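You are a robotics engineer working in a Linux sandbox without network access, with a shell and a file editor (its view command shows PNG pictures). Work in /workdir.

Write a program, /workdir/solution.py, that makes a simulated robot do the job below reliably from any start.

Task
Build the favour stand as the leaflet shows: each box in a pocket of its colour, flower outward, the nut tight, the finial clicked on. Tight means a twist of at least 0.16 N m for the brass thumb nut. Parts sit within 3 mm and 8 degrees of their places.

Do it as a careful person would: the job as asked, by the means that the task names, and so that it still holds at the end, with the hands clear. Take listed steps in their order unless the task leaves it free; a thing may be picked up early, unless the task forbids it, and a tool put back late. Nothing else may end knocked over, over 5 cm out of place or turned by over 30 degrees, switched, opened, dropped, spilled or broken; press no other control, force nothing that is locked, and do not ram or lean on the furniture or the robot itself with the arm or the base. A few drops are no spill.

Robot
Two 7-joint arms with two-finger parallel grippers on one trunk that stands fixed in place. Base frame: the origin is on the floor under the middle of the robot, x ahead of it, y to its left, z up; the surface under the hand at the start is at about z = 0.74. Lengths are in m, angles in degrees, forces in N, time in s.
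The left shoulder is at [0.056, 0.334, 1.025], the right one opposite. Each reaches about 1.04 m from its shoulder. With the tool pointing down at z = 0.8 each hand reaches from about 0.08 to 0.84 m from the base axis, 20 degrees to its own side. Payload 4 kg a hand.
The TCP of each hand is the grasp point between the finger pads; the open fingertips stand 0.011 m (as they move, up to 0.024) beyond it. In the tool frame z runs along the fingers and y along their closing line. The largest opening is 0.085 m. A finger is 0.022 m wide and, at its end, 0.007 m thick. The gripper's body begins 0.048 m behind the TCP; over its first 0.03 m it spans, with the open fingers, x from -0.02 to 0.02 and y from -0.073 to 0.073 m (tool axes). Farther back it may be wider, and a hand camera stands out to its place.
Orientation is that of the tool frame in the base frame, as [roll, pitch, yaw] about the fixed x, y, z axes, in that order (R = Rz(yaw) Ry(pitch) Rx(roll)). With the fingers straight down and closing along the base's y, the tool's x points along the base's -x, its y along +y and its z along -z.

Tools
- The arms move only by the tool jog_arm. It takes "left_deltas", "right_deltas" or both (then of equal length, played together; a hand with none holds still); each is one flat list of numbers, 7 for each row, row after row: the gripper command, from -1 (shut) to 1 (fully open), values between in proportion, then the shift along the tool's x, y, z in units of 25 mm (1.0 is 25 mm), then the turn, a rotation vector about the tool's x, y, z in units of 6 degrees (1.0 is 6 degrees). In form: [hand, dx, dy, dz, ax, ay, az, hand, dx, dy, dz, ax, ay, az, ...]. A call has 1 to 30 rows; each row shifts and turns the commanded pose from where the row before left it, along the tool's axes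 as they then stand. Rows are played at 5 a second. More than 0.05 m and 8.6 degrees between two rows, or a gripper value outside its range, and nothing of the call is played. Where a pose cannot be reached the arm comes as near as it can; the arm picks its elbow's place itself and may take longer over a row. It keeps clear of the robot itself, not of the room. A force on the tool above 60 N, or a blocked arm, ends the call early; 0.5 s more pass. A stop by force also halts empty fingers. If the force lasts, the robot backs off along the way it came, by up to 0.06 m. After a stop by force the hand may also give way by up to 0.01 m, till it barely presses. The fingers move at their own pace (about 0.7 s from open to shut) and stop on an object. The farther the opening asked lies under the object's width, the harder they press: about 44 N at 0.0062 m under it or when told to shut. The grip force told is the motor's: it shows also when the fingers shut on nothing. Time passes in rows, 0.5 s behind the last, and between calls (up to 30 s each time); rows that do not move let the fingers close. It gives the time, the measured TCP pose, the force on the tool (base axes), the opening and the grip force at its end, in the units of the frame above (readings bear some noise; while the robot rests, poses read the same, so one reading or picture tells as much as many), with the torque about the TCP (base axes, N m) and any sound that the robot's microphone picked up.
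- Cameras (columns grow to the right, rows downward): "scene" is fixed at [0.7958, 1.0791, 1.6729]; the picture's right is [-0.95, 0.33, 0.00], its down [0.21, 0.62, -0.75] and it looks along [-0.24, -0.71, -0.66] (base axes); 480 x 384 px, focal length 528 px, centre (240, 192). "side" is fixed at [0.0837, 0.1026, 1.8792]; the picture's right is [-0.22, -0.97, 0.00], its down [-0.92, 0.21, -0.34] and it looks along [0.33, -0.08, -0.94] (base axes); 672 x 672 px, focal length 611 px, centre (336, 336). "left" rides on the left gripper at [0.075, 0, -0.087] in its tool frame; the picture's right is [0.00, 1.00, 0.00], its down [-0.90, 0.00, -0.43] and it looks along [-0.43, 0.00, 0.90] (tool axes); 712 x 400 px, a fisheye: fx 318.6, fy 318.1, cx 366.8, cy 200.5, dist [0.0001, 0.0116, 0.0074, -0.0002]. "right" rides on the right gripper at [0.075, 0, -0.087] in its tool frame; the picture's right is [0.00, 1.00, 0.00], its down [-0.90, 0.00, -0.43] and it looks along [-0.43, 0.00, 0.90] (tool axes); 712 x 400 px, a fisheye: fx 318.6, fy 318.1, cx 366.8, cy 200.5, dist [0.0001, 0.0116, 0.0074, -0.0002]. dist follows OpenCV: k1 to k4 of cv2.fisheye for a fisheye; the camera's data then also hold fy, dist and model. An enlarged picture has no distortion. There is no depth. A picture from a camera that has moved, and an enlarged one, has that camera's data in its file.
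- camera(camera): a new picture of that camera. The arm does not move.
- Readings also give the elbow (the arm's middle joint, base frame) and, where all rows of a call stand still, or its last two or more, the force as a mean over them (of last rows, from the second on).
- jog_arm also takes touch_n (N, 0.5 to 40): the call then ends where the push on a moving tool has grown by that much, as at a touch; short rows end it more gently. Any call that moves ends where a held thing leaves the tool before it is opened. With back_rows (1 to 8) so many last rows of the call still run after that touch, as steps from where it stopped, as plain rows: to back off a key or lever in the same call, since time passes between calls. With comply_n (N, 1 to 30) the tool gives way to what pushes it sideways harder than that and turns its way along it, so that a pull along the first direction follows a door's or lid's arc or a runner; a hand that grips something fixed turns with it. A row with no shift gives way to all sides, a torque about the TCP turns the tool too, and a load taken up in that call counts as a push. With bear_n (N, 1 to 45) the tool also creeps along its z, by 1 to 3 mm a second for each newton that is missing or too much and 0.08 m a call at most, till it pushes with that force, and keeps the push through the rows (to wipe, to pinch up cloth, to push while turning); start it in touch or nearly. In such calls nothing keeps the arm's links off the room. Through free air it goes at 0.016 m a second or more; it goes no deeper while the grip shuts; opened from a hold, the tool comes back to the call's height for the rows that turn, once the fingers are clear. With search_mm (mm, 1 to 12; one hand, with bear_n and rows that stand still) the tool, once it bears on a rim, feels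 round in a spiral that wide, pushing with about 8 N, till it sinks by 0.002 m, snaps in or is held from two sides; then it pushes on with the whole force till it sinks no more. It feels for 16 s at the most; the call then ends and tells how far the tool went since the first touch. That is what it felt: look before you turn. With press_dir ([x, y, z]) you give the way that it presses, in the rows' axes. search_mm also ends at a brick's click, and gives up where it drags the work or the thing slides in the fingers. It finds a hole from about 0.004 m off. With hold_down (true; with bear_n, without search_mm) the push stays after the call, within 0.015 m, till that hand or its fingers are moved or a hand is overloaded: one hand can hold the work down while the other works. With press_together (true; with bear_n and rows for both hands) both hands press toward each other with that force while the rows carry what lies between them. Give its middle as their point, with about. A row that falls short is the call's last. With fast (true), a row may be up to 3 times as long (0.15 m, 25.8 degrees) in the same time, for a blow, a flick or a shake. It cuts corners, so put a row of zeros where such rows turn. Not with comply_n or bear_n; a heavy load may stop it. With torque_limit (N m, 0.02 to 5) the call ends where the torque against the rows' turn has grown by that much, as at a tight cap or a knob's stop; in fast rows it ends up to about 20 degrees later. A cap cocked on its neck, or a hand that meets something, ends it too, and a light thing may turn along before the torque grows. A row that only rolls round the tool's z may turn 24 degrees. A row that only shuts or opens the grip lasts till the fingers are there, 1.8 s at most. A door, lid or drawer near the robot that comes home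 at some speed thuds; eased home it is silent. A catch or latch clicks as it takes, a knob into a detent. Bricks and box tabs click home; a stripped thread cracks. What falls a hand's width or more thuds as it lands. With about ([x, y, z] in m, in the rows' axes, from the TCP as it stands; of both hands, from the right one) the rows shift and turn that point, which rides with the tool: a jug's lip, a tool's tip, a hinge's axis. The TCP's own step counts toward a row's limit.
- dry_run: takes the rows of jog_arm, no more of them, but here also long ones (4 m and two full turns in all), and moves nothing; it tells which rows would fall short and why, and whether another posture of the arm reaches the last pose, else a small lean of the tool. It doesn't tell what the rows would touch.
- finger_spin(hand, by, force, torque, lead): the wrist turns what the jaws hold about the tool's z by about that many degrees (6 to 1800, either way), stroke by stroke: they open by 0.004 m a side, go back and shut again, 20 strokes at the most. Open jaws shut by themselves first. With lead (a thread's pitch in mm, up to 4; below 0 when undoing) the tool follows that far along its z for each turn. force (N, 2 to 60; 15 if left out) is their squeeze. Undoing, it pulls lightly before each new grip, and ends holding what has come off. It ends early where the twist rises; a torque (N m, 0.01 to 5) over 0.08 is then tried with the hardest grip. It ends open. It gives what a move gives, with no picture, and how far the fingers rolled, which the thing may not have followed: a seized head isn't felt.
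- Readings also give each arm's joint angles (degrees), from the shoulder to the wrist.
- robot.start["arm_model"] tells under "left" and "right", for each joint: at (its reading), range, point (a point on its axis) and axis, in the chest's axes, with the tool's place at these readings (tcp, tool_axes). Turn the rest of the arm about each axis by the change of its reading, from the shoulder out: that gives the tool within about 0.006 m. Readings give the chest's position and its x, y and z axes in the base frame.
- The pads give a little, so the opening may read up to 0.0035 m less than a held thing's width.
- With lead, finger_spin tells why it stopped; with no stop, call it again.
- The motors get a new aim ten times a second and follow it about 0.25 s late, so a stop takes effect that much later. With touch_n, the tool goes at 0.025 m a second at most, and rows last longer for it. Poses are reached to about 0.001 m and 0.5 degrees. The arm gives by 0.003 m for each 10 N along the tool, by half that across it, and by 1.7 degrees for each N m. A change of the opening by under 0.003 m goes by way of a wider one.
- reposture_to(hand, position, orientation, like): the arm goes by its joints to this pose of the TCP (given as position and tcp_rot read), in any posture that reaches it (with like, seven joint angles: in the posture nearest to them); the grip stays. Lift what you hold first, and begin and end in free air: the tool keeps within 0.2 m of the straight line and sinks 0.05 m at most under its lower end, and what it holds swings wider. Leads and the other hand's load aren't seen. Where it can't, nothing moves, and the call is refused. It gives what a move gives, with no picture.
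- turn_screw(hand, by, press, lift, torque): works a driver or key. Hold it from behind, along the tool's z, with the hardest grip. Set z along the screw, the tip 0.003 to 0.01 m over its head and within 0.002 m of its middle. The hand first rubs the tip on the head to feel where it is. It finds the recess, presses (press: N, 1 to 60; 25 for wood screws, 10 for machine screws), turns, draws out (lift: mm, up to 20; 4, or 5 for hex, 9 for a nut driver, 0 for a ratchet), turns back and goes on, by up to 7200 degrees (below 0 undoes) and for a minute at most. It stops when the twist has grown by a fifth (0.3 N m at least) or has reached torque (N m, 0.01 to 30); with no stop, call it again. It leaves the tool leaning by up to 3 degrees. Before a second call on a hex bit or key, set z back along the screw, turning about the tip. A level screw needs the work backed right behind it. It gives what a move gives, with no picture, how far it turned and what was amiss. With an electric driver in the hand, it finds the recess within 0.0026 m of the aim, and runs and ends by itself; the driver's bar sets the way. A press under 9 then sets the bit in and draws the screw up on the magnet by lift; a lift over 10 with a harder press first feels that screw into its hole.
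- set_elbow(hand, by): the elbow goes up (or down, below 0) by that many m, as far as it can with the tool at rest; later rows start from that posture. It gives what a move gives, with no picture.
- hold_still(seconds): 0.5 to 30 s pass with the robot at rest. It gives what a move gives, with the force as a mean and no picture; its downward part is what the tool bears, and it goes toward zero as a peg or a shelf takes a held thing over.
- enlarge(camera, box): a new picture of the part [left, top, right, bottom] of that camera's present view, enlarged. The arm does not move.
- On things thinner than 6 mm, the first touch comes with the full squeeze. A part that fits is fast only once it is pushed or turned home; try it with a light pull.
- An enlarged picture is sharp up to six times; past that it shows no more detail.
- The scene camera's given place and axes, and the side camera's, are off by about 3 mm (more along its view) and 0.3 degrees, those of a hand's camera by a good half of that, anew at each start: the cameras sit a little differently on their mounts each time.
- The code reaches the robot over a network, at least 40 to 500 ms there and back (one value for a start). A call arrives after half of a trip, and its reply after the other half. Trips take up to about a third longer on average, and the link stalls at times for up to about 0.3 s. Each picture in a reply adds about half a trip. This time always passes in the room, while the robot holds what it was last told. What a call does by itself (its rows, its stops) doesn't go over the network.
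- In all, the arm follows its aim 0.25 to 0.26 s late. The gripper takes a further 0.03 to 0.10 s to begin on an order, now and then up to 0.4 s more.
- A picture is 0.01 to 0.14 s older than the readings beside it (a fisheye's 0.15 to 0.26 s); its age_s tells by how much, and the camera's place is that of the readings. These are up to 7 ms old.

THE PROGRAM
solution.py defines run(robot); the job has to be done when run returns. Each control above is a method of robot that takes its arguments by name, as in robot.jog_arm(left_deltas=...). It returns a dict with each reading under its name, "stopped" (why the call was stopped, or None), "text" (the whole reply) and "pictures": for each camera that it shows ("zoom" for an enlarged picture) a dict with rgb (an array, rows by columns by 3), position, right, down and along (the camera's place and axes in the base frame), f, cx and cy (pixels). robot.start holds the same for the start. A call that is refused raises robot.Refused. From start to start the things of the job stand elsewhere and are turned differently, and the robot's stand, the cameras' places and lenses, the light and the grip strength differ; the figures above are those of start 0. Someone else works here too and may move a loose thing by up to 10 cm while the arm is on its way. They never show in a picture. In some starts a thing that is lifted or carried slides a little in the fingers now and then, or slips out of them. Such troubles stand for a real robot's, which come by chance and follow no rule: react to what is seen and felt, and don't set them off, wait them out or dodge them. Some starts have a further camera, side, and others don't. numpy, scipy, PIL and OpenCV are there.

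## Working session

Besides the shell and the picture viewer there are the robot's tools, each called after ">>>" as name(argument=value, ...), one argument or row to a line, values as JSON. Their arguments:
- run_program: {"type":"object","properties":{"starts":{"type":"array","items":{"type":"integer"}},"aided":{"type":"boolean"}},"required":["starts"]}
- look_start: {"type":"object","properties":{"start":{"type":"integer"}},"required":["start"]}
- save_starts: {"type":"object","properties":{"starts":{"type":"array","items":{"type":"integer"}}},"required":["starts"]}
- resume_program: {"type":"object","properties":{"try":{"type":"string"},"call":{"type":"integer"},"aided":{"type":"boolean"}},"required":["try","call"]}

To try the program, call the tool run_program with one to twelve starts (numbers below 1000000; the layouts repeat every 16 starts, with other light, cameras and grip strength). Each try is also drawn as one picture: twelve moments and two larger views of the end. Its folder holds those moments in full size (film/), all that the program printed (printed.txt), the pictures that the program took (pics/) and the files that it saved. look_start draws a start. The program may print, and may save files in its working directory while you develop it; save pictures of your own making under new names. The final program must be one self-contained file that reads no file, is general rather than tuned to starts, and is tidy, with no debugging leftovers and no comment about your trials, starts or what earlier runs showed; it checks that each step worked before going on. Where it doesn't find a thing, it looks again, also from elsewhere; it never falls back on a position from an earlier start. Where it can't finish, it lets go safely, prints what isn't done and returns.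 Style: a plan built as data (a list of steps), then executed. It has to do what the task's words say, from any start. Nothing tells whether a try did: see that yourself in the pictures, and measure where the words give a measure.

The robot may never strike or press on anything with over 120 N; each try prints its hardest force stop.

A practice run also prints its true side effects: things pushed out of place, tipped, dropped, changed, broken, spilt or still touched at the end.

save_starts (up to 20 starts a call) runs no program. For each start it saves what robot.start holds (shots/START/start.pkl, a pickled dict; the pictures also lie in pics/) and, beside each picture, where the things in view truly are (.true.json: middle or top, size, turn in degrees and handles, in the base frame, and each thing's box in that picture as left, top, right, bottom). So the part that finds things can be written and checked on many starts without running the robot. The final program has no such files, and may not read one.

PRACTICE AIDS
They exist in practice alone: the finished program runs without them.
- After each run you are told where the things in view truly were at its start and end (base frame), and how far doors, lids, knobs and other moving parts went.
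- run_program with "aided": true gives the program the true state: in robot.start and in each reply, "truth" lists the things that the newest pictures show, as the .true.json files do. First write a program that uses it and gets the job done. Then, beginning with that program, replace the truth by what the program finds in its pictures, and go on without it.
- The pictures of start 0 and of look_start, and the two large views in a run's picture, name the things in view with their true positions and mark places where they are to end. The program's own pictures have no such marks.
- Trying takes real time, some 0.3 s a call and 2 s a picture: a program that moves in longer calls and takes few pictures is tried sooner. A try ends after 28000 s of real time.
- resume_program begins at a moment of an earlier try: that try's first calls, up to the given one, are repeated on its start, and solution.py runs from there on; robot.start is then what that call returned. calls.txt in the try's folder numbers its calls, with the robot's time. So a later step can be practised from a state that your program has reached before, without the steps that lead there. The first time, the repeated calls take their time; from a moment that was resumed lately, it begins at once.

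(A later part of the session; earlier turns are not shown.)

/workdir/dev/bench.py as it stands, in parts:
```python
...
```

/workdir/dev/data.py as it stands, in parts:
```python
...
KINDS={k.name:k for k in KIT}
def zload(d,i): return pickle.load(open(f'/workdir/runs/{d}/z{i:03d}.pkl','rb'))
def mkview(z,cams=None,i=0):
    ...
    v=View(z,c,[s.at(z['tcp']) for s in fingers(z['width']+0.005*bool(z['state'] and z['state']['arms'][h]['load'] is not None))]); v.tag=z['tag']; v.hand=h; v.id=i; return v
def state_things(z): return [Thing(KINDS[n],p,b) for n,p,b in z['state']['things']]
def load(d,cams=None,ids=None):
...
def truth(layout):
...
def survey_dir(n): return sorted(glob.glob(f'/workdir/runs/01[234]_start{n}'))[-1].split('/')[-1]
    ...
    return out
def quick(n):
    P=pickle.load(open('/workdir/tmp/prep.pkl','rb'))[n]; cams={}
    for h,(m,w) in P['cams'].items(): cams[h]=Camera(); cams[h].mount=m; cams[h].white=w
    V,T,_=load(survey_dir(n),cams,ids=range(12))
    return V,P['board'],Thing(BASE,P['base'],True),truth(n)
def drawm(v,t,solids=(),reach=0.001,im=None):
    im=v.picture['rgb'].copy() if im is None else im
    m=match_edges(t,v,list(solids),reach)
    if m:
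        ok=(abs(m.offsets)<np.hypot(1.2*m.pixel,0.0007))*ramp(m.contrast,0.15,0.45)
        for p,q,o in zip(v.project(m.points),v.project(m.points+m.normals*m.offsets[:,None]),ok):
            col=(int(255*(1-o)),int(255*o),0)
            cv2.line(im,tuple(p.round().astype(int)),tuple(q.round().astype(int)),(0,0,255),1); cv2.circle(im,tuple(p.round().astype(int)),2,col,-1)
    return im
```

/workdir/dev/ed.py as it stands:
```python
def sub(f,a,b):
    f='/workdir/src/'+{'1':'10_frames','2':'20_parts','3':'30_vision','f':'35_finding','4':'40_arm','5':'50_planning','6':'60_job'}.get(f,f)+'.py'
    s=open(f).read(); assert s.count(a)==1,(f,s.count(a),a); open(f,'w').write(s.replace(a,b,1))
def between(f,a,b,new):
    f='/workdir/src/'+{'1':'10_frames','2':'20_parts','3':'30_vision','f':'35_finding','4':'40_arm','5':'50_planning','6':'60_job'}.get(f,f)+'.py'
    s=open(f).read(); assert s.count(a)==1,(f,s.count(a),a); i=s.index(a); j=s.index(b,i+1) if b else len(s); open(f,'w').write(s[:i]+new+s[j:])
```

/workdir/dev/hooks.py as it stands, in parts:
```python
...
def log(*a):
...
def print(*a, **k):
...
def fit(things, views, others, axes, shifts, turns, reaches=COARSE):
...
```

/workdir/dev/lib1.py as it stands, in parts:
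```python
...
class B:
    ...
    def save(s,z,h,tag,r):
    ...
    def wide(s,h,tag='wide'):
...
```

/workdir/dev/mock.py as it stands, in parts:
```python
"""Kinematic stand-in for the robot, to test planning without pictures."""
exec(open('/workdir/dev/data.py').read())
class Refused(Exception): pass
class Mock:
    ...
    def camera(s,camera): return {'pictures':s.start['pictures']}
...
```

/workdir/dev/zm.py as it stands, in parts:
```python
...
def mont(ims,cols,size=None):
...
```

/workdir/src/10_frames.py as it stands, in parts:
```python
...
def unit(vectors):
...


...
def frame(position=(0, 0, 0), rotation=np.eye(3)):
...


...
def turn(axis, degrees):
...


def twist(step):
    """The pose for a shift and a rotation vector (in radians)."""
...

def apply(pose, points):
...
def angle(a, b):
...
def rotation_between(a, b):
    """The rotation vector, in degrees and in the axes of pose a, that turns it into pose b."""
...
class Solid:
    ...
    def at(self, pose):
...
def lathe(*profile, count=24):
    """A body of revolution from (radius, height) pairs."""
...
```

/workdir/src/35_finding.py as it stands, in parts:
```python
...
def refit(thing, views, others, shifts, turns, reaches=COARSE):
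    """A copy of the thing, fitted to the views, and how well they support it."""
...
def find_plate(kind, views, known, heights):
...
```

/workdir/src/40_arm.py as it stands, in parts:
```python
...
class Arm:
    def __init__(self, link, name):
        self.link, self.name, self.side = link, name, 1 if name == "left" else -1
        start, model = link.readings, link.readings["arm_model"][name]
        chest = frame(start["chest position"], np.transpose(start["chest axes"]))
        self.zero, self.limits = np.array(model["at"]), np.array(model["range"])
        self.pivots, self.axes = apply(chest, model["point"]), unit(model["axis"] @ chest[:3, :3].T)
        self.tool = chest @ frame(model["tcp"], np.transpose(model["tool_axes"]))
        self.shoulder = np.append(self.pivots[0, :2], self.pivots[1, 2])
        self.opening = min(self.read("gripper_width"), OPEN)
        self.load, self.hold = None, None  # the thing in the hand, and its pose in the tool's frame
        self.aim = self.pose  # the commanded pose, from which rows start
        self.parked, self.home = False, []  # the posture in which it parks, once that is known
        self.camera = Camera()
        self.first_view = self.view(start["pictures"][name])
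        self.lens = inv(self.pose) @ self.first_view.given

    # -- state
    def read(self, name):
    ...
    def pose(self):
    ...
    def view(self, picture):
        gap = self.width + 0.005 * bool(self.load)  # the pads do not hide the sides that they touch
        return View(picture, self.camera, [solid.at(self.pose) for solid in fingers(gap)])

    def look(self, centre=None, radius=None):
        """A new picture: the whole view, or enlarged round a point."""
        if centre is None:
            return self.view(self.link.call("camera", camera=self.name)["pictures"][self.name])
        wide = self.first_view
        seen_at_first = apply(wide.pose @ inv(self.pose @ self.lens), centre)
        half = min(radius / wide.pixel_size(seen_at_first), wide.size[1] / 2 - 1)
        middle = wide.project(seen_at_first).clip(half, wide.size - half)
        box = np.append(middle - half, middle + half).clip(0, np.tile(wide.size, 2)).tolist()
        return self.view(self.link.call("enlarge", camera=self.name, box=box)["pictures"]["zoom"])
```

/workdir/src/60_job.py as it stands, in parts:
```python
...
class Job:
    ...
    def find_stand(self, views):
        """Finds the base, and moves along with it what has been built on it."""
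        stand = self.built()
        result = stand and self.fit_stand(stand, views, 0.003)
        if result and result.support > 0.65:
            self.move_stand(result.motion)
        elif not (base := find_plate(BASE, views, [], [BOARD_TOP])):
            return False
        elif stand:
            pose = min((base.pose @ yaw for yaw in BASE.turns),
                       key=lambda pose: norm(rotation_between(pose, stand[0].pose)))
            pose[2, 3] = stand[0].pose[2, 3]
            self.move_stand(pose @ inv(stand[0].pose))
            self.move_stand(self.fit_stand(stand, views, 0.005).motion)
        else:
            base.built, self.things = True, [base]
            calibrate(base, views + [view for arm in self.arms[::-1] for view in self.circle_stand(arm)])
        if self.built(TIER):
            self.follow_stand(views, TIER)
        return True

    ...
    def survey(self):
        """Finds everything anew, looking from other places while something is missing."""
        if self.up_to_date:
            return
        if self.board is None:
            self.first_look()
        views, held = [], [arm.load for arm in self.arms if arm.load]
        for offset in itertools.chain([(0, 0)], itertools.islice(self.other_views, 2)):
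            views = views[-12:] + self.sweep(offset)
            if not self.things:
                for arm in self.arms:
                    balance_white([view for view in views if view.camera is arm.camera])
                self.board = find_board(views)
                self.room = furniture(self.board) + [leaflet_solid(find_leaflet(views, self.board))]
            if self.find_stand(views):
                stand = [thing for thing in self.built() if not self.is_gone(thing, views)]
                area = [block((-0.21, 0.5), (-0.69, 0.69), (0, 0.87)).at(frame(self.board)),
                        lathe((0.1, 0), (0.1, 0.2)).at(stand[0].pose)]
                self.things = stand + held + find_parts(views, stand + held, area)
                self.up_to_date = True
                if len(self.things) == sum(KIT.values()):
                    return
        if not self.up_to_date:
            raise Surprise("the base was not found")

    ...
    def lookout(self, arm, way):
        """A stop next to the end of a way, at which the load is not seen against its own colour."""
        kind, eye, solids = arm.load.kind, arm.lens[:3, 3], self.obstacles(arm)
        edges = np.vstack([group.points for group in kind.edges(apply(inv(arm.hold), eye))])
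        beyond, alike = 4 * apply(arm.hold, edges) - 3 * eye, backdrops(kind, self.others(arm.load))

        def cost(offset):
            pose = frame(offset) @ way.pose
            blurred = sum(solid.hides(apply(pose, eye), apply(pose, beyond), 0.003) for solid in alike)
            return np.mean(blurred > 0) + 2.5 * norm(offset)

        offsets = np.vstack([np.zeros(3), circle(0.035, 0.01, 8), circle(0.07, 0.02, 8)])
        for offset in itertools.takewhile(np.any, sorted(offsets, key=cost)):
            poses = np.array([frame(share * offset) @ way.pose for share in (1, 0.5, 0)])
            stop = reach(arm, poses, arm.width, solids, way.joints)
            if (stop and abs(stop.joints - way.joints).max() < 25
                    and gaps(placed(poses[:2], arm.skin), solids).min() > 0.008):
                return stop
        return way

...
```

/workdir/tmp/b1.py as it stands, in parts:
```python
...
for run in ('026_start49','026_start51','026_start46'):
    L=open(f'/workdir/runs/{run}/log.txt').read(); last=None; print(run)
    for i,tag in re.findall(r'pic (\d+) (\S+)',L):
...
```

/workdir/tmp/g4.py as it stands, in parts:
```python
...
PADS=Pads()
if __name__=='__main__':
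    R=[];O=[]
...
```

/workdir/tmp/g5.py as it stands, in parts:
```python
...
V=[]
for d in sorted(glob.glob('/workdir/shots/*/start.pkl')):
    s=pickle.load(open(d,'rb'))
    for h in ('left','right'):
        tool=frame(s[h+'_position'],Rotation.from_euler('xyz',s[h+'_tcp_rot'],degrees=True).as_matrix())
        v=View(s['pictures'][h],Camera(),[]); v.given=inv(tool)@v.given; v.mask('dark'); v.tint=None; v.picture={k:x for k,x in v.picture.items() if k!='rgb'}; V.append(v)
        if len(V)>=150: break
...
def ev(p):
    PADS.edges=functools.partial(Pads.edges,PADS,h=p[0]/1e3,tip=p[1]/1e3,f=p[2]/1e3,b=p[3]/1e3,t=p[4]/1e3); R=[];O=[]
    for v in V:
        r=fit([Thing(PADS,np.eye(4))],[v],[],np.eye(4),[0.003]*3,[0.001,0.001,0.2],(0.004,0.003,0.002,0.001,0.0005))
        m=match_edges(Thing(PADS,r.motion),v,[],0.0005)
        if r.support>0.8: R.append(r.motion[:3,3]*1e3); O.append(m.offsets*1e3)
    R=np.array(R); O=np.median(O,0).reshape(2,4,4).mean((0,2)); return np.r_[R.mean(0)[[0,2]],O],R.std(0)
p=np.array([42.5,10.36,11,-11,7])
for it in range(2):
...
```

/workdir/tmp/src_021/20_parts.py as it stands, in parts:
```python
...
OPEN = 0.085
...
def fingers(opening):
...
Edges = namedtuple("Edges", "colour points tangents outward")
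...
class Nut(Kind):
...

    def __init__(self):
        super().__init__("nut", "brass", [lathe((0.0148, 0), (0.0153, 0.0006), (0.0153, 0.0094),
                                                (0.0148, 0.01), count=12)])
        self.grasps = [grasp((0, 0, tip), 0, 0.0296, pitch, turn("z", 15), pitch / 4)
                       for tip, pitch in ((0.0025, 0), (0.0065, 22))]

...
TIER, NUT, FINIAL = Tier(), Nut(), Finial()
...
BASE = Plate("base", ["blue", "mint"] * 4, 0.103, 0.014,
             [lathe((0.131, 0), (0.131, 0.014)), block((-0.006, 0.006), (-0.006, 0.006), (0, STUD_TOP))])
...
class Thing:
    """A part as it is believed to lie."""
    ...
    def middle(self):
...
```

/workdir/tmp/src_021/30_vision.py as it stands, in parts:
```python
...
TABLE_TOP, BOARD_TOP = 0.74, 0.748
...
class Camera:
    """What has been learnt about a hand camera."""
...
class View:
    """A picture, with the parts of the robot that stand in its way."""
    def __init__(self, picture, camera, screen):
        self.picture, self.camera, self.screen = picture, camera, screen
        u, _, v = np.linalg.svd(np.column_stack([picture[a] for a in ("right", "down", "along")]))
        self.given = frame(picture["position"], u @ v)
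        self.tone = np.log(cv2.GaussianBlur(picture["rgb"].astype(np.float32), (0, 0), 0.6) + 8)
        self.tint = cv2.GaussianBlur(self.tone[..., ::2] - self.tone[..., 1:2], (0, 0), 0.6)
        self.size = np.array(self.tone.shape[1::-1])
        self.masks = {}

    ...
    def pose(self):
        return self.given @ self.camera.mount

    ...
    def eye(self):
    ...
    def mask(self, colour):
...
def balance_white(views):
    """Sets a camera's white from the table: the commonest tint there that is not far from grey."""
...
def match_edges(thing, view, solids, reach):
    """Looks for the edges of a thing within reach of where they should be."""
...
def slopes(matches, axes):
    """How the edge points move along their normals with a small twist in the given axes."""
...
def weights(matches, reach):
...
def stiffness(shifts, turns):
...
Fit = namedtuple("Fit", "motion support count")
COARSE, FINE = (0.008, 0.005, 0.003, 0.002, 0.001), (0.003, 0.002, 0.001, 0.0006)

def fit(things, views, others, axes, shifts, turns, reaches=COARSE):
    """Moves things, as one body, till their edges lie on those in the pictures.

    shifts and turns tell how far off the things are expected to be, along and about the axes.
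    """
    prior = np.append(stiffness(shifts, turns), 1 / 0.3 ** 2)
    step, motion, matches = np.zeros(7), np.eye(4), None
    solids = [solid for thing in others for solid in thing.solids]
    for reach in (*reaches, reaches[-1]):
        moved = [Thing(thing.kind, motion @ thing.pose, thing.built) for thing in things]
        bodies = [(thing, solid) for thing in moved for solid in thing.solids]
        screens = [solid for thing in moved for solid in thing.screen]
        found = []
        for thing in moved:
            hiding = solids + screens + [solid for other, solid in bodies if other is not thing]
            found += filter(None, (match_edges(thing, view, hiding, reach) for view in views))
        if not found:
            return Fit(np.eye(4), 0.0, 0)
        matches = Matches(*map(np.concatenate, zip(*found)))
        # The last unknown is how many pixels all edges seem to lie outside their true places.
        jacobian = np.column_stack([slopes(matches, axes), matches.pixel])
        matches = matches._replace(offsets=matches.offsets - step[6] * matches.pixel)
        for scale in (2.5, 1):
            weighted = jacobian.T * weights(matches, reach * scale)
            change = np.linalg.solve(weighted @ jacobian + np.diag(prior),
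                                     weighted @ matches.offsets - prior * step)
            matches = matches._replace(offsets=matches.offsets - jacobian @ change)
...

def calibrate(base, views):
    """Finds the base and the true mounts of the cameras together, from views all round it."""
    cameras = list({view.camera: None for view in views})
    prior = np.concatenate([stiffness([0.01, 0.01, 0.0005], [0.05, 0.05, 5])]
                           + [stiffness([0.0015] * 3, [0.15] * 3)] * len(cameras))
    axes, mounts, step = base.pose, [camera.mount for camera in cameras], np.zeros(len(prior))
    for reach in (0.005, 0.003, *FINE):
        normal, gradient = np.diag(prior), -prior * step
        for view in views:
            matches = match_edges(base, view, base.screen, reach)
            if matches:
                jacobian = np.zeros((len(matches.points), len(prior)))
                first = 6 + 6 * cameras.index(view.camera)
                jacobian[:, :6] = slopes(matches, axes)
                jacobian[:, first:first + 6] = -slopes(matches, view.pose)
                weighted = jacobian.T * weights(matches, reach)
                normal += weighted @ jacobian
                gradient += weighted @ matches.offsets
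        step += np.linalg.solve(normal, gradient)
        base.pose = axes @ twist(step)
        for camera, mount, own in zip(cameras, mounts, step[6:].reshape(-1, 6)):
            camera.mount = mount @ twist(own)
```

```bash
cd /workdir; python - <<'E'
s=open('/workdir/tmp/g5.py').read()
s=s[:s.index('p=np.array([42.5')].replace('[],0.0005)','[],0.0015)').replace('(0.004,0.003,0.002,0.001,0.0005)','(0.004,0.003,0.002,0.0015)').replace('np.median(O,0)','np.mean(O,0)')
s+='''
for p in ([42.5,10.36,11,-11,7],[42.5,10.36,11,-9.5,7],[42.5,10.36,10,-10,7],[42.5,9.5,11,-9.5,7],[42.8,10.36,11,-9.5,7],[42.8,10.36,10,-10,7]): print(p,*ev(np.array(p)))
'''
open('/workdir/tmp/g5.py','w').write(s)
E
dev/py tmp/g5.py
```

```text
[42.5, 10.36, 11, -11, 7] [-0.57 -1.4  -0.31  0.49 -0.58 -0.01] [1.32 1.22 2.01]
[42.5, 10.36, 11, -9.5, 7] [-0.89 -1.2  -0.18  0.42 -0.12  0.18] [1.32 1.22 2.02]
[42.5, 10.36, 10, -10, 7] [-0.07 -1.09 -0.1   0.4   0.02  0.29] [1.31 1.21 2.02]
[42.5, 9.5, 11, -9.5, 7] [-0.88 -0.36 -0.18  0.42 -0.11  0.18] [1.32 1.22 2.02]
[42.8, 10.36, 11, -9.5, 7] [-1.35 -0.57 -0.15  0.44 -0.06  0.23] [1.32 1.22 2.03]
[42.8, 10.36, 10, -10, 7] [-0.54 -0.46 -0.06  0.42  0.08  0.34] [1.32 1.22 2.03]
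```

```bash
cd /workdir; cat > tmp/g6.py <<'E'
from bench import *
np.set_printoptions(precision=2,suppress=True,linewidth=200)
X,Y,Z=np.eye(3)
lines=[[np.array([11,46,10.4]),Y*1,Z],[np.array([0,42.5,10.4]),X*3,-Y],[np.array([-11,42.5,-8]),Z*7,-Y],[np.array([11,49.5,7]),Z*1,Y]]
class Pads(Kind):
    def __init__(s): super().__init__('pads','dark',fingers(OPEN)[:1])
    def edges(s,eye):
        rows=[(np.array([(m+a*d)/1e3,unit(d),o])*[1,sg,1]) for sg in (1,-1) for m,d,o in lines for a in (-1.5,-0.5,0.5,1.5)]
        return [Edges('dark',*np.array(rows).transpose(1,0,2))]
PADS=Pads()
if __name__=='__main__':
  for it in range(3):
    R=[];O=[]
    for d in sorted(glob.glob('/workdir/shots/*/start.pkl')):
        s=pickle.load(open(d,'rb'))
        for h in ('left','right'):
            tool=frame(s[h+'_position'],Rotation.from_euler('xyz',s[h+'_tcp_rot'],degrees=True).as_matrix())
            v=View(s['pictures'][h],Camera(),[]); v.given=inv(tool)@v.given
            r=fit([Thing(PADS,np.eye(4))],[v],[],np.eye(4),[0.003]*3,[0.001,0.001,0.2],(0.005,0.003,0.002,0.001))
            m=match_edges(Thing(PADS,r.motion),v,[],0.0012)
            out=PADS.edges(0)[0].outward
            if r.support>0.8: R.append(r.motion[:3,3]*1e3); O.append([(m.offsets+m.normals@r.motion[:3,3])/(m.normals*out).sum(1)*1e3,m.offsets*1e3])
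    R=np.array(R); O=np.array(O); adj=O[:,0].mean(0).reshape(2,4,4).mean((0,2))
    print(len(R),R.mean(0),R.std(0),'adj',adj,'res',O[:,1].mean(0).reshape(2,4,4).mean((0,2)),O[:,1].std(0).reshape(2,4,4).mean((0,2)))
    for l,a in zip(lines,adj): l[0]=l[0]+a*l[2]
  print([l[0] for l in lines])
E
dev/py tmp/g6.py
```

```text
223 [-0.59  0.02 -1.55] [1.28 1.25 1.91] adj [-2.8  -0.1  -0.32 -0.45] res [-0.22  0.55 -0.54 -0.01] [0.16 0.15 0.14 0.09]
224 [-0.11  0.05  0.31] [1.27 1.24 1.94] adj [-0.    0.11 -0.11 -0.33] res [-0.09 -0.   -0.14 -0.21] [0.08 0.07 0.09 0.14]
224 [ 0.06  0.05 -0.09] [1.27 1.24 1.93] adj [ 0.01 -0.   -0.01 -0.02] res [ 0.    0.05  0.03 -0.06] [0.08 0.07 0.08 0.14]
[array([11.  , 46.  ,  7.61]), array([ 0.  , 42.49, 10.4 ]), array([-11.  ,  42.94,  -8.  ]), array([11. , 48.7,  7. ])]
```

```bash
cd /workdir; cat > tmp/g7.py <<'E'
import g6
from g6 import *
g6.lines[:]=[[np.array([9.1,46,10.4]),Y*1,Z],[np.array([0,42.5,10.4]),X*3,-Y],[np.array([-10.1,42.5,-8]),Z*7,-Y],[np.array([10,49.5,7]),Z*1,Y]]
def calib(base,views,st,grow,zs):
    cameras=list({v.camera:None for v in views})
    prior=np.concatenate([stiffness([0.01,0.01,zs],[0.05,0.05,5])]+[stiffness([st]*3,[0.17]*3)]*len(cameras)+[[1/grow**2]])
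    axes,mounts,step=base.pose,[c.mount for c in cameras],np.zeros(len(prior))
    for reach in (0.005,0.003,*FINE):
        normal,gradient=np.diag(prior),-prior*step; res=[]
        for v in views:
            m=match_edges(base,v,base.screen,reach)
            if m:
                m=m._replace(offsets=m.offsets-step[-1]*m.pixel)
                J=np.zeros((len(m.points),len(prior))); f=6+6*cameras.index(v.camera)
                J[:,:6]=slopes(m,axes); J[:,f:f+6]=-slopes(m,v.given@inv(v.camera.lens)); J[:,-1]=m.pixel
                W=J.T*weights(m,reach); normal+=W@J; gradient+=W@m.offsets; res+=list(abs(m.offsets)/np.hypot(0.8*m.pixel,0.0002))
        step+=np.linalg.solve(normal,gradient); base.pose=axes@twist(step)
        for c,mo,own in zip(cameras,mounts,step[6:-1].reshape(-1,6)): c.mount=inv(c.lens)@twist(own)@c.lens@mo
    return np.median(res),step[-1]
out={}
for d in sorted(glob.glob('/workdir/runs/02[1-6]_*')+glob.glob('/workdir/runs/019_*')):
    run=d.split('/')[-1]; n=int(run.split('start')[1]); L=open(d+'/log.txt').read()
    Z_=[zload(run,i) for i in range(23)]; Z_=[z for z in Z_ if not z['tag'] or 'pick' not in z['tag'] and 'examine' not in z['tag']]
    later=[zload(run,int(i)) for i in re.findall(r'pic (\d+) put/seat_load',L)]; later=[z for z in later if z.get('model')=='fisheye'][:9]
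    S=zload(run,24)['state']; c=np.array(next(t for t in truth(n%16) if 'base' in t['name'])['centre'])
    for var in ('old','A','B'):
        cams={h:Camera() for h in ('left','right')}
        for z in Z_[:2]: cams[z['hand']].lens=inv(z['tcp'])@View(z,None,[]).given; cams[z['hand']].white=S['arms'][z['hand']]['white']
        def mk(z):
            v=mkview(z,cams)
            if var=='B': v.given=z['tcp']@v.camera.lens
            return v
        V=[mk(z) for z in Z_[4:]]; base=Thing(BASE,S['things'][0][1].copy(),True); base.pose[2,3]=0.748
        if var=='old':
            calibrate(base,V); res=(0,0)
        else:
            for h,cam in cams.items():
                own=[]
                for z in Z_[4:]:
                    if z['hand']==h and z.get('model')=='fisheye':
                        v=mk(z); v.given=inv(z['tcp'])@v.given; v.screen=[]; own.append(v)
                r=fit([Thing(PADS,np.eye(4))],own,[],np.eye(4),[0.002]*3,[0.001]*3,(0.005,0.003,0.002,0.001))
                cam.mount=inv(cam.lens)@inv(r.motion)@cam.lens
            res=calib(base,V,0.00005,0.3,0.002)
        e=(base.pose[:3,3]-[*c[:2],0.748])*1e3; F=[]
        for z in later:
            th=state_things(z); v=mk(z); ld=z['state']['arms'][z['hand']]['load']; v.screen+=th[ld].solids
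            r=fit([base],[v],th[1:],base.pose,(0.002,0.002,1e-5),(0.001,0.001,0.01),COARSE[1:])
            if r.count>=24: F.append((apply(r.motion,base.pose[:3,3])-base.pose[:3,3])[:2]*1e3)
        out.setdefault(var,[]).append([*e,*res,np.sqrt((np.array(F)**2).sum(1).mean())])
        print(run[-2:],var,np.array(out[var][-1]),end=' | ')
    print()
for var,o in out.items(): print(var,np.mean(o,0),np.std(o,0))
E
dev/py tmp/g7.py
```

```text
34 old [-0.21  0.79 -0.08  0.    0.    0.36] | 34 A [-0.24  0.74 -0.15  0.34  0.26  0.56] | 34 B [-0.06  0.07  0.29  0.34  0.22  0.37] | 
36 old [ 0.88 -0.32  0.12  0.    0.    0.51] | 36 A [ 0.89 -0.31  0.02  0.37  0.32  0.76] | 36 B [ 0.12  0.23 -0.32  0.32  0.32  0.48] | 
37 old [ 0.14 -0.01  0.71  0.    0.    0.53] | 37 A [0.07 0.03 0.84 0.44 0.31 0.76] | 37 B [ 0.16  0.27 -0.48  0.38  0.32  0.31] | 
38 old [-0.63 -0.01 -0.61  0.    0.    0.63] | 38 A [-0.61 -0.   -0.77  0.41  0.37  0.58] | 38 B [ 0.26  0.21 -0.35  0.43  0.38  0.62] | 
39 old [ 0.82 -0.18  0.5   0.    0.    0.43] | 39 A [ 0.86 -0.21 -0.25  0.36  0.25  0.53] | 39 B [ 0.12  0.3  -0.28  0.31  0.25  0.27] | 
40 old [-0.49 -0.42 -0.27  0.    0.    0.56] | 40 A [-0.38 -0.43 -0.53  0.41  0.22  0.92] | 40 B [0.22 0.47 0.96 0.54 0.26 0.83] | 
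32 old [-0.32  0.78 -0.44  0.    0.    0.43] | 32 A [-0.25  0.77 -0.76  0.32  0.39  0.59] | 32 B [ 0.26  0.35 -0.28  0.31  0.38  0.39] | 
41 old [0.47 0.77 0.51 0.   0.   0.33] | 41 A [0.5  0.86 1.05 0.55 0.43 0.61] | 41 B [-0.    0.23  1.12  0.47  0.42  0.8 ] | 
42 old [-0.47  0.76  0.13  0.    0.    0.46] | 42 A [-0.42  0.76 -0.3   0.4   0.27  0.51] | 42 B [ 0.17  0.32 -0.26  0.36  0.25  0.33] | 
43 old [ 0.53 -0.81  0.66  0.    0.    0.52] | 43 A [ 0.56 -0.76  0.78  0.62  0.09  2.32] | 43 B [ 0.19 -0.02 -0.25  0.54  0.18  2.14] | 
44 old [0.33 1.22 0.7  0.   0.   0.7 ] | 44 A [0.31 1.23 0.67 0.49 0.45 0.97] | 44 B [-0.06  0.21 -0.2   0.42  0.44  0.63] | 
45 old [-0.27  0.85  0.05  0.    0.    0.32] | 45 A [-0.24  0.91 -0.32  0.34  0.34  0.47] | 45 B [ 0.02  0.23 -0.27  0.3   0.31  0.36] | 
46 old [-0.83 -0.11  0.3   0.    0.    0.46] | 46 A [-0.73 -0.16 -0.69  0.33  0.35  0.49] | 46 B [0.08 0.16 0.12 0.36 0.36 0.36] | 
47 old [-0.64  0.3   0.49  0.    0.    0.68] | 47 A [-0.57  0.33 -0.7   0.34  0.39  0.91] | 47 B [-0.03  0.23  0.88  0.39  0.36  0.75] | 
46 old [-0.93  0.01  1.03  0.    0.    0.39] | 46 A [-0.82 -0.05 -0.46  0.38  0.34  0.62] | 46 B [0.   0.18 0.14 0.34 0.36 0.33] | 
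49 old [-0.46 -1.19  0.63  0.    0.    0.52] | 49 A [-0.39 -1.17 -0.11  0.48  0.3   0.77] | 49 B [ 0.18  0.2  -0.28  0.32  0.35  0.56] | 
51 old [ 0.16 -0.57  0.86  0.    0.    0.89] | 51 A [ 0.14 -0.56  0.72  0.56  0.26  0.97] | 51 B [-0.05  0.36 -0.43  0.46  0.3   0.71] | 
old [-0.11  0.11  0.31  0.    0.    0.51] [0.55 0.65 0.45 0.   0.   0.14]
A [-0.08  0.12 -0.06  0.42  0.31  0.78] [0.53 0.65 0.61 0.09 0.08 0.42]
B [0.09 0.23 0.01 0.39 0.32 0.6 ] [0.11 0.11 0.49 0.08 0.07 0.43]
```

```bash
cd /workdir; python - <<'E'
s=open('/workdir/tmp/g7.py').read()
s=s.replace("for var in ('old','A','B'):","for var in (0.00005,0.0002,0.0005,0.002):").replace("if var=='B':","if True:").replace("calib(base,V,0.00005,0.3,0.002)","calib(base,V,var,0.3,0.00005)")
s=s.replace("cam.mount=inv(cam.lens)@inv(r.motion)@cam.lens","cam.mount=inv(cam.lens)@inv(r.motion)@cam.lens; cam.r=r; cam.m0=cam.mount")
s=s.replace("        print(run[-2:],var,np.array(out[var][-1]),end=' | ')\n    print()","    print(run[-2:],[round(c.r.support,2) for c in cams.values()],np.array([o[-1][-1] for o in out.values()]),[((c.lens@c.mount@inv(c.m0)@inv(c.lens))[:3,3]*1e3).round(1) for c in cams.values()],[rotation_between(np.eye(4),c.mount).round(2) for c in cams.values()])")
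open('/workdir/tmp/g8.py','w').write(s)
E
dev/py tmp/g8.py;  dev/py dev/zm.py runs/021_start43 3 530 4 6 9 10 12 15
```

```text
34 [np.float64(0.87), np.float64(0.91)] [0.4  0.28 0.32 0.36] [array([-0.7,  0.2,  1. ]), array([-0.3,  0.1, -0.6])] [array([-0.21, -0.19, -0.12]), array([ 0.22,  0.03, -0.09])]
36 [np.float64(0.92), np.float64(0.93)] [0.96 0.27 0.33 0.36] [array([-0. ,  0.5, -0.6]), array([ 0.2,  0.5, -0.3])] [array([ 0.16, -0.11,  0.14]), array([ 0.18, -0.24, -0.07])]
37 [np.float64(0.89), np.float64(0.96)] [0.26 0.31 0.47 0.59] [array([ 1.1,  0.4, -0.4]), array([ 0.1, -0. , -0.4])] [array([-0.16, -0.16, -0.07]), array([ 0.15, -0.06, -0.26])]
38 [np.float64(0.92), np.float64(0.96)] [0.56 0.57 0.63 0.65] [array([ 0.1,  0.3, -0.4]), array([-0.3,  0.4, -0.3])] [array([ 0.  , -0.05, -0.11]), array([ 0.26, -0.12, -0.05])]
39 [np.float64(0.9), np.float64(0.92)] [0.24 0.24 0.31 0.33] [array([ 0.4,  0.5, -0.7]), array([-0.2, -0.1, -0.5])] [array([ 0.09, -0.22,  0.2 ]), array([-0.01,  0.04,  0.2 ])]
40 [np.float64(0.79), np.float64(0.92)] [0.97 0.84 0.82 0.83] [array([-1.2,  0.1,  3.5]), array([ 0.5, -0.4, -0.3])] [array([0.04, 0.  , 0.02]), array([0.02, 0.22, 0.02])]
32 [np.float64(0.88), np.float64(0.94)] [0.38 0.34 0.37 0.39] [array([ 0.4,  0.5, -0.6]), array([-0.1, -0. , -0.7])] [array([-0.11, -0.1 , -0.08]), array([-0.01,  0.1 ,  0.1 ])]
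41 [np.float64(0.92), np.float64(0.78)] [0.5  0.46 0.5  0.52] [array([ 0.4,  0.3, -0.4]), array([-1.1, -0.4,  2. ])] [array([ 0.02, -0.18,  0.02]), array([-0.02,  0.01,  0.07])]
42 [np.float64(0.91), np.float64(0.95)] [0.37 0.34 0.39 0.41] [array([ 0.6,  0.3, -0.7]), array([ 0.2,  0.3, -0.5])] [array([-0.06, -0.13, -0.17]), array([ 0.14, -0.02, -0.09])]
43 [np.float64(0.91), np.float64(0.71)] [2.1  2.03 0.82 0.3 ] [array([ 0.5,  0.3, -0.7]), array([-1.7,  0.5,  3.9])] [array([-0.15, -0.1 ,  0.26]), array([0.06, 0.03, 0.05])]
44 [np.float64(0.93), np.float64(0.95)] [0.64 0.58 0.64 0.66] [array([ 0.5,  0.8, -0.7]), array([-0.1,  0.3, -0.5])] [array([ 0.04, -0.24, -0.04]), array([ 0.06, -0.43, -0.12])]
45 [np.float64(0.94), np.float64(0.92)] [0.35 0.31 0.32 0.34] [array([ 0.3,  0.5, -0.5]), array([ 0.4,  0.1, -0.4])] [array([-0.18, -0.03,  0.23]), array([-0.02,  0.13, -0.01])]
46 [np.float64(0.92), np.float64(0.94)] [0.41 0.27 0.21 0.22] [array([ 0.2,  0.4, -0.7]), array([-0.8,  0.2,  1. ])] [array([ 0.05, -0.21, -0.  ]), array([-0.07,  0.19, -0.02])]
47 [np.float64(0.81), np.float64(0.95)] [0.73 0.71 0.66 0.6 ] [array([-0.7,  0.6,  1.5]), array([ 0.5, -0.2, -0.4])] [array([0.06, 0.04, 0.06]), array([ 0.07,  0.18, -0.11])]
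46 [np.float64(0.92), np.float64(0.93)] [0.34 0.25 0.26 0.32] [array([ 0.4,  0.3, -0.6]), array([-1.2,  0.2,  0.6])] [array([ 0.02, -0.2 ,  0.02]), array([ 0.  ,  0.21, -0.01])]
49 [np.float64(0.93), np.float64(0.94)] [0.49 0.48 0.48 0.5 ] [array([ 0.4,  0.5, -0.6]), array([ 0.3, -0.3, -0.5])] [array([-0.05,  0.09,  0.07]), array([-0.19,  0.05,  0.15])]
51 [np.float64(0.87), np.float64(0.91)] [0.69 0.78 0.84 0.87] [array([-0.1, -0.8, -0.5]), array([ 0.1,  0.3, -0.5])] [array([-0.06,  0.14,  0.05]), array([ 0.05, -0.13, -0.08])]
5e-05 [ 0.09  0.24 -0.02  0.39  0.32  0.61] [0.14 0.11 0.07 0.07 0.07 0.43]
0.0002 [0.08 0.23 0.02 0.34 0.32 0.53] [0.11 0.1  0.04 0.06 0.07 0.42]
0.0005 [0.07 0.23 0.03 0.33 0.32 0.49] [0.11 0.1  0.02 0.05 0.07 0.2 ]
0.002 [0.07 0.23 0.03 0.33 0.32 0.48] [0.11 0.1  0.02 0.05 0.07 0.18]
```

View /workdir/tmp/m.png

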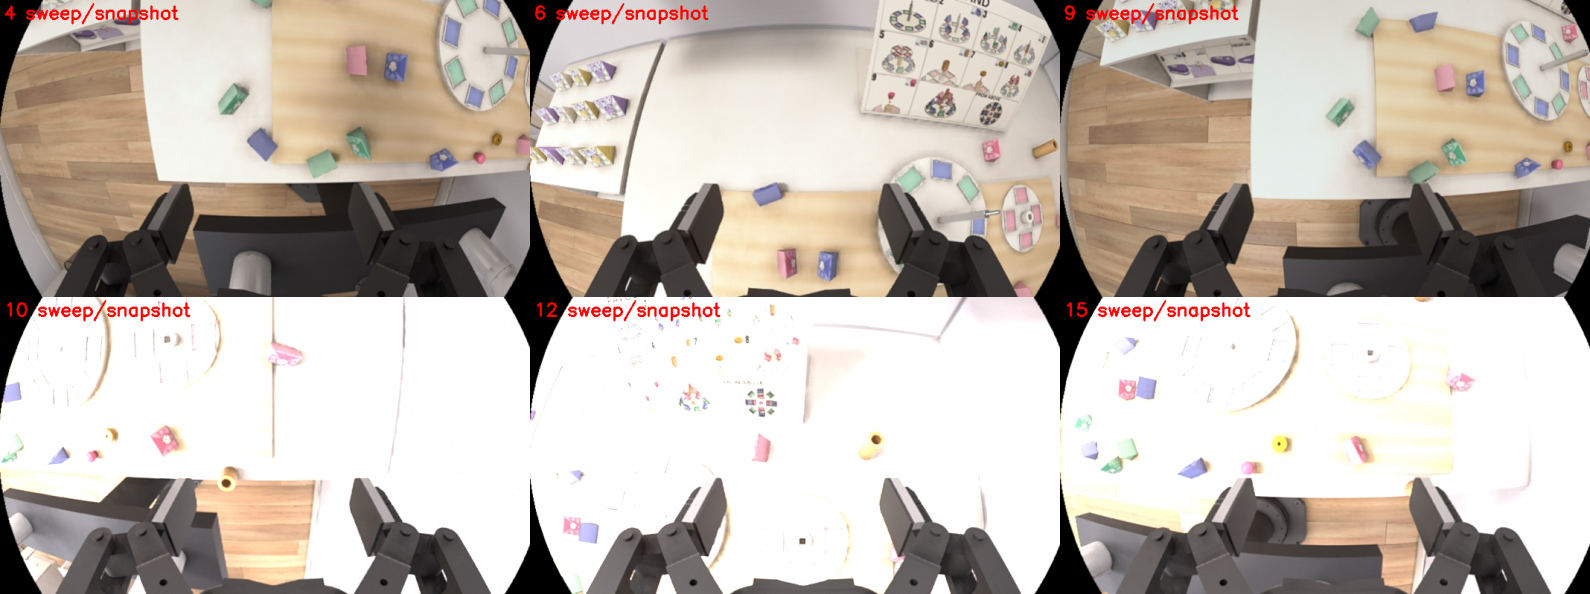

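```bash
cd /workdir; cat > tmp/e3.py <<'E'
from ed import *
between('3','    def __init__(self):\n        self.mount','        self.tone =','''    def __init__(self, picture, tool):
        u, _, v = np.linalg.svd(np.column_stack([picture[axis] for axis in ("right", "down", "along")]))
        self.mount = inv(tool) @ frame(picture["position"], u @ v)  # its pose in the tool's frame
        self.white = np.zeros(2)


class View:
    """A picture from a hand, with the parts of the robot that stand in its way."""

    def __init__(self, picture, camera, tool, screen):
        self.picture, self.camera, self.tool, self.screen = picture, camera, tool, screen
''')
sub('3','return self.given @ self.camera.mount','return self.tool @ self.camera.mount')
between('3','def calibrate(',None,'''def calibrate(base, views):
    """Finds the base and the true mounts of the cameras together, from views all round it."""
    cameras = list({view.camera: None for view in views})
    prior = np.concatenate([stiffness([0.01, 0.01, 1e-5], [0.05, 0.05, 5])]
                           + [stiffness([0.0014, 0.0014, 0.0025], [0.2] * 3)] * len(cameras) + [[BLOOM ** -2]])
    axes, mounts, step = base.pose, [camera.mount for camera in cameras], np.zeros(len(prior))
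    for reach in (0.005, 0.003, *FINE):
        normal, gradient = np.diag(prior), -prior * step
        for view in views:
            matches = match_edges(base, view, base.screen, reach)
            if matches:
                matches = matches._replace(offsets=matches.offsets - step[-1] * matches.pixel)
                jacobian = np.zeros((len(matches.points), len(prior)))
                first = 6 + 6 * cameras.index(view.camera)
                jacobian[:, :6], jacobian[:, -1] = slopes(matches, axes), matches.pixel
                jacobian[:, first:first + 6] = -slopes(matches, view.pose)
                weighted = jacobian.T * weights(matches, reach)
                normal += weighted @ jacobian
                gradient += weighted @ matches.offsets
        step += np.linalg.solve(normal, gradient)
        base.pose = axes @ twist(step)
        for camera, mount, own in zip(cameras, mounts, step[6:-1].reshape(-1, 6)):
            camera.mount = mount @ twist(own)


''')
sub('3','''COARSE, FINE =''','''BLOOM = 0.3  # pixels by which all edges may seem to lie outside their places: one more unknown
COARSE, FINE =''')
sub('3','np.append(stiffness(shifts, turns), 1 / 0.3 ** 2)','np.append(stiffness(shifts, turns), BLOOM ** -2)')
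sub('3','''        # The last unknown is how many pixels all edges seem to lie outside their true places.
''','')
sub('4','''        self.camera = Camera()
        self.first_view = self.view(start["pictures"][name])
        self.lens = inv(self.pose) @ self.first_view.given
''','''        self.camera = Camera(start["pictures"][name], self.pose)
        self.first_view = self.view(start["pictures"][name])
''')
sub('4','View(picture, self.camera, [solid','View(picture, self.camera, self.pose, [solid')
sub('4','apply(wide.pose @ inv(self.pose @ self.lens), centre)','apply(wide.tool @ inv(self.pose), centre)')
sub('6','arm.lens[:3, 3]','arm.camera.mount[:3, 3]')
sub('6','''            base.built, self.things = True, [base]
''','''            base.built, base.pose[2, 3], self.things = True, BOARD_TOP, [base]
''')
E
dev/py tmp/e3.py; cat dev/bench.py; cat dev/rs.py | head -40; cat dev/resume.py; grep -n "Camera()" dev/*.py tmp/*.py | cut -c1-80
```

```text
"""all recorded surveys: list of (label, views, stand, area, things-after, truth or None)"""
from rs import *
import re
def sweeps(run):
    tags=[(int(m[1]),m[2]) for m in re.finditer(r' pic (\d+) (\S+)',open(f'/workdir/runs/{run}/log.txt').read())]
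    out=[];cur=[]
    for i,t in tags+[(999,'end')]:
        if t.startswith('sweep'): cur.append(i)
        elif cur: out.append(cur); cur=[]
    return out
def first_surveys(old=True,pattern=('019*','02[1-9]*')):
    if old:
        for n in range(16):
            V,board,base,T=quick(n)
            yield f'L{n}',V,[base],[block((-0.21, 0.5), (-0.69, 0.69), (0, 0.87)).at(frame(board))],T
    for g in pattern:
        for d in sorted(glob.glob('/workdir/runs/'+g)):
            run=d.split('/')[-1]; n=int(run.split('start')[1]); s=sweeps(run)
            if not s or s[0][0]!=4: continue
            i=s[0][-1]+1
            while 'circle' in zload(run,i)['tag']: i+=1
            V,stand,area,things,board=survey_views(run,4,i-1)
            yield run,V,stand,area,truth(n%16)
def true_thing(t):
    k=kind_of(t['name']); return k,np.array(t['centre']),t['tilt']
"""re-run a survey offline: rs.py RUN first last [colour]"""
from data import *
import data
def survey_views(run,a,b):
    zs=[zload(run,i) for i in range(a,b+1)]
    try: st=zload(run,b+1)
    except Exception: st=zs[-1]
    cams={}
    for h in ('left','right'):
        c=cams[h]=Camera(); c.mount=st['state']['arms'][h]['mount']; c.white=st['state']['arms'][h]['white']
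    V=[mkview(z,cams,a+i) for i,z in enumerate(zs) if 'circle' not in z['tag']]
    things=state_things(st); stand=[t for t in things if t.built]; board=st['state']['board']
    area=[block((-0.21, 0.5), (-0.69, 0.69), (0, 0.87)).at(frame(board)), lathe((0.03, 0), (0.03, 0.2)).at(stand[0].pose)]
    return V,stand,area,things,board
def desc(t): return f'{t.kind.name}{t.middle.round(4)}t{angle(t.pose[:3,2],[0,0,1]):.0f}'
if __name__=='__main__':
    V,stand,area,things,board=survey_views(sys.argv[1],int(sys.argv[2]),int(sys.argv[3]))
    colour=sys.argv[4]
    _r=data.refit
    def refit2(t,views,*a):
        r=_r(t,views,*a); print('  ',desc(t),'->',desc(r[0]),round(r[1],2)); return r
    data.refit=refit2
    known=stand+[t for t in things if not t.built and t.kind.colour!=colour]
    print([desc(t) for t in find_loose({k:c for k,c in KIT.items() if k.colour==colour and not any(t.kind is k for t in known if c==1)},V,known,area)])
#!/usr/bin/env python
# resume.py RUN ZID : builds solution.py that continues from the state saved with that picture; prints the call
import pickle,sys,base64,zlib,subprocess,numpy as np
d,i=sys.argv[1],int(sys.argv[2])
z=pickle.load(open(f'/workdir/runs/{d}/z{i:03d}.pkl','rb'))
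n=int(d.split('start')[1].split('_')[0])
try: start=pickle.load(open(f'/workdir/runs/{d}/start.pkl','rb'))
except FileNotFoundError: start=pickle.load(open(f'/workdir/shots/{n}/start.pkl','rb'))
start['pictures']={h:dict(start['pictures'][h],rgb=np.zeros_like(start['pictures'][h]['rgb'])) for h in ('left','right')}
blob=base64.b64encode(zlib.compress(pickle.dumps((start,z['state'],z['call'])))).decode()
open('/workdir/tmp/extra.py','w').write(f'''
import base64 as _b, zlib as _z
_START, _ST, _CALLS[0] = _pk.loads(_z.decompress(_b.b64decode("{blob}")))
_N[0] = 200
_init3 = Job.__init__
def _init4(self, robot):
    class R: start = _START
    _init3(self, R); self.link.robot = robot
    self.link.readings.update(robot.start); self.link.readings.update(robot.hold_still(seconds=0.5))
    K = {{k.name: k for k in KIT}}
    self.things = [Thing(K[n], p, b) for n, p, b in _ST['things']]
    self.board, self.room, self.twist, self.up_to_date = _ST['board'], [Solid(c) for c in _ST['room']], _ST['twist'], True
    for a in self.arms:
        s = _ST['arms'][a.name]; a.camera.mount, a.camera.white, a.hold, a.opening, a.parked = s['mount'], s['white'], s['hold'], s['opening'], s['parked']
        a.load = None if s['load'] is None else self.things[s['load']]; a.aim = a.pose
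        self.parking_room[a.name] = a.solids if a.parked else []
Job.__init__ = _init4
''')
subprocess.run(['/workdir/dev/build.sh','dev','tmp/extra.py']); print('call',z['call'],z['tag'])
dev/data.py:9:        c=Camera(); c.mount=z['state']['arms'][h]['mount']; c.whit
dev/data.py:14:    cams=cams or {'left':Camera(),'right':Camera()}; V=[]; T={}
dev/data.py:67:    for h,(m,w) in P['cams'].items(): cams[h]=Camera(); cams[h].m
dev/rs.py:10:        c=cams[h]=Camera(); c.mount=st['state']['arms'][h]['mount']
tmp/e3.py:46:sub('4','''        self.camera = Camera()
tmp/g4.py:21:            v=View(s['pictures'][h],Camera(),[]); v.given=inv(tool)
tmp/g5.py:8:        v=View(s['pictures'][h],Camera(),[]); v.given=inv(tool)@v.gi
tmp/g6.py:18:            v=View(s['pictures'][h],Camera(),[]); v.given=inv(tool)
tmp/g7.py:27:        cams={h:Camera() for h in ('left','right')}
tmp/g8.py:27:        cams={h:Camera() for h in ('left','right')}
tmp/sol_keep.py:898:        self.camera = Camera()
tmp/w7.py:5:z=zload(survey_dir(0),4); v0=mkview(z,{'left':Camera()}); lens=inv(z
tmp/w7.py:7:    g=pose@lens; v=View(dict(z,rgb=z['rgb'],position=g[:3,3],right=g
```

```bash
cd /workdir; mkdir -p tmp/cal; python - <<'E'
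s=open('/workdir/dev/data.py').read()
a=s.index('def zload'); b=s.index('def state_things')
s=s[:a]+'''import os
def zload(d,i): return dict(pickle.load(open(f'/workdir/runs/{d}/z{i:03d}.pkl','rb')),run=d)
def newcam(mount,white): c=Camera.__new__(Camera); c.mount=mount; c.white=white; return c
def recal(run):
    """new-style cameras and base for an old run"""
    f=f'/workdir/tmp/cal/{run}.pkl'
    if not os.path.exists(f):
        Z=[zload(run,i) for i in range(23) if os.path.exists(f'/workdir/runs/{run}/z{i:03d}.pkl')]
        cams={z['hand']:Camera(z,z['tcp']) for z in Z[:2]}
        V=[mkview(z,cams) for z in Z[2:] if 'sweep' in z['tag'] or 'circle' in z['tag'] or 'survey' in z['tag']]
        wide=[v for v in V if 'circle' not in v.tag]
        for h in cams: balance_white([v for v in wide if v.hand==h])
        base=find_plate(BASE,wide,[],[BOARD_TOP]); base.pose[2,3]=BOARD_TOP; calibrate(base,V)
        pickle.dump(({h:(c.mount,c.white) for h,c in cams.items()},base.pose),open(f,'wb'))
    cams,base=pickle.load(open(f,'rb')); return {h:newcam(*c) for h,c in cams.items()},base
def mkview(z,cams=None,i=0):
    h=z['hand']
    if cams is None:
        a=z['state']['arms'][h]
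        if norm(a['mount'][:3,3])>0.05: c=newcam(a['mount'],a['white'])
        elif os.path.exists(f"/workdir/runs/{z['run']}/z000.pkl"): c=recal(z['run'])[0][h]
        else: c=newcam(Camera(z,z['tcp']).mount@a['mount'],a['white'])
    else: c=cams[h]
    v=View(z,c,z['tcp'],[s.at(z['tcp']) for s in fingers(z['width']+0.005*bool(z.get('state') and z['state']['arms'][h]['load'] is not None))]); v.tag=z['tag']; v.hand=h; v.id=i; return v
'''+s[b:]
a=s.index('def quick'); b=s.index('def drawm')
s=s[:a]+'''def quick(n):
    P=pickle.load(open('/workdir/tmp/prep.pkl','rb'))[n]; run=survey_dir(n); cams={}
    for i in range(12):
        z=zload(run,i); m,w=P['cams'][z['hand']]
        if z['hand'] not in cams: cams[z['hand']]=newcam(Camera(z,z['tcp']).mount@m,w)
    return [mkview(zload(run,i),cams,i) for i in range(12)],P['board'],Thing(BASE,P['base'],True),truth(n)
'''+s[b:]
open('/workdir/dev/data.py','w').write(s)
s=open('/workdir/dev/rs.py').read()
s=s.replace("""        c=cams[h]=Camera(); c.mount=st['state']['arms'][h]['mount']; c.white=st['state']['arms'][h]['white']""","""        cams[h]=mkview(dict(next(z for z in zs if z['hand']==h),state=st['state'])).camera""").replace('lathe((0.03, 0), (0.03, 0.2))','lathe((0.1, 0), (0.1, 0.2))')
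open('/workdir/dev/rs.py','w').write(s)
E
cat > tmp/n1.py <<'E'
from bench import *
np.set_printoptions(precision=2,suppress=True,linewidth=200)
# nut: free fits from examine close-ups + survey with recalibrated cameras
for d in sorted(glob.glob('/workdir/runs/02[1-6]_*')+glob.glob('/workdir/runs/019_*')):
    run=d.split('/')[-1]; n=int(run.split('start')[1]); L=open(d+'/log.txt').read()
    cams,base=recal(run); c=np.array(next(t for t in truth(n%16) if 'base' in t['name'])['centre'])
    m=re.search(r'fit nut 1 \[(\d+)\]',L)
    print(run[-2:],((base[:3,3]-c)[:2]*1e3),end=' ')
    if m:
        z=zload(run,int(m[1])); th=state_things(z); t=next(x for x in th if x.kind is NUT); oth=[x for x in th if x is not t]
        V=[mkview(zload(run,i),cams) for i in range(4,16)]; v=mkview(z,cams)
        best=max((refit(Thing(NUT,t.pose@turn('z',a)),[v],oth,[0.004]*3,[3,3,8]) for a in (0,10,20)),key=itemgetter(1))
        s,a=refit(best[0],[v],oth,[0.004]*3,[5,5,8],FINE); s2,a2=refit(s,[v]+V,oth,[0.004]*3,[5,5,8],FINE)
        print('close z %.1f t%.1f %.2f'%(s.middle[2]*1e3,angle(s.pose[:3,2],[0,0,1]),a),'all z %.1f t%.1f %.2f'%(s2.middle[2]*1e3,angle(s2.pose[:3,2],[0,0,1]),a2),end=' ')
    print()
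E
dev/py tmp/n1.py
```

```text
34 [-0.03  0.07] close z 745.0 t3.9 0.86 all z 747.5 t7.8 0.84 
36 [0.11 0.23] close z 753.6 t0.4 0.91 all z 755.2 t0.7 0.88 
37 [0.02 0.27] close z 744.2 t6.4 1.00 all z 746.4 t6.8 0.95 
38 [0.16 0.15] close z 745.1 t1.1 0.91 all z 746.9 t0.3 0.89 
39 [0.11 0.31] close z 753.8 t0.5 0.89 all z 755.4 t0.3 0.87 
40 [0.39 0.4 ] close z 745.6 t1.2 0.93 all z 748.1 t0.4 0.88 
32 [0.18 0.34] close z 753.5 t179.0 0.89 all z 754.7 t179.4 0.84 
41 [-0.02  0.19] close z 753.3 t0.6 0.97 all z 754.6 t2.1 0.86 
42 [0.18 0.33] close z 753.1 t2.8 1.00 all z 754.7 t1.3 0.93 
43 [0.09 0.02] 
44 [-0.06  0.21] 
45 [-0.    0.22] close z 745.5 t178.9 0.91 all z 746.9 t179.2 0.86 
46 [0.1  0.14] 
47 [0.  0.2] 
46 [0.01 0.15] close z 749.3 t28.8 0.97 all z 751.0 t30.8 0.88 
49 [0.17 0.21] close z 753.5 t178.8 0.95 all z 754.8 t179.1 0.90 
51 [-0.09  0.37] close z 752.9 t178.4 0.97 all z 755.3 t178.7 0.90 
```

```bash
cd /workdir; cat > tmp/n2.py <<'E'
from bench import *
from PIL import Image
from zm import mont
ims=[]
for run,i in (('026_start49',87),('026_start49',85),('026_start49',90),('026_start49',106),('021_start42',63),('026_start51',86)):
    z=zload(run,i); v=mkview(z); m=v.mask('brass'); ys,xs=np.nonzero(cv2.erode((m>0.9).astype(np.uint8),np.ones((9,9)))); c=np.array([xs.mean(),ys.mean()]); h=0.022*z['f']/(0.13 if 'load' in z['tag'] else 0.19)
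    sc=330/h; M=np.array([[sc,0,330-sc*c[0]],[0,sc,330-sc*c[1]]]); im=cv2.warpAffine(z['rgb'],M,(660,660),flags=cv2.INTER_CUBIC); ims.append((255*(im/255.)**0.8).astype(np.uint8))
Image.fromarray(mont(ims,3)).save('/workdir/tmp/m.png')
E
dev/py tmp/n2.py
```

```text
(no output)
```

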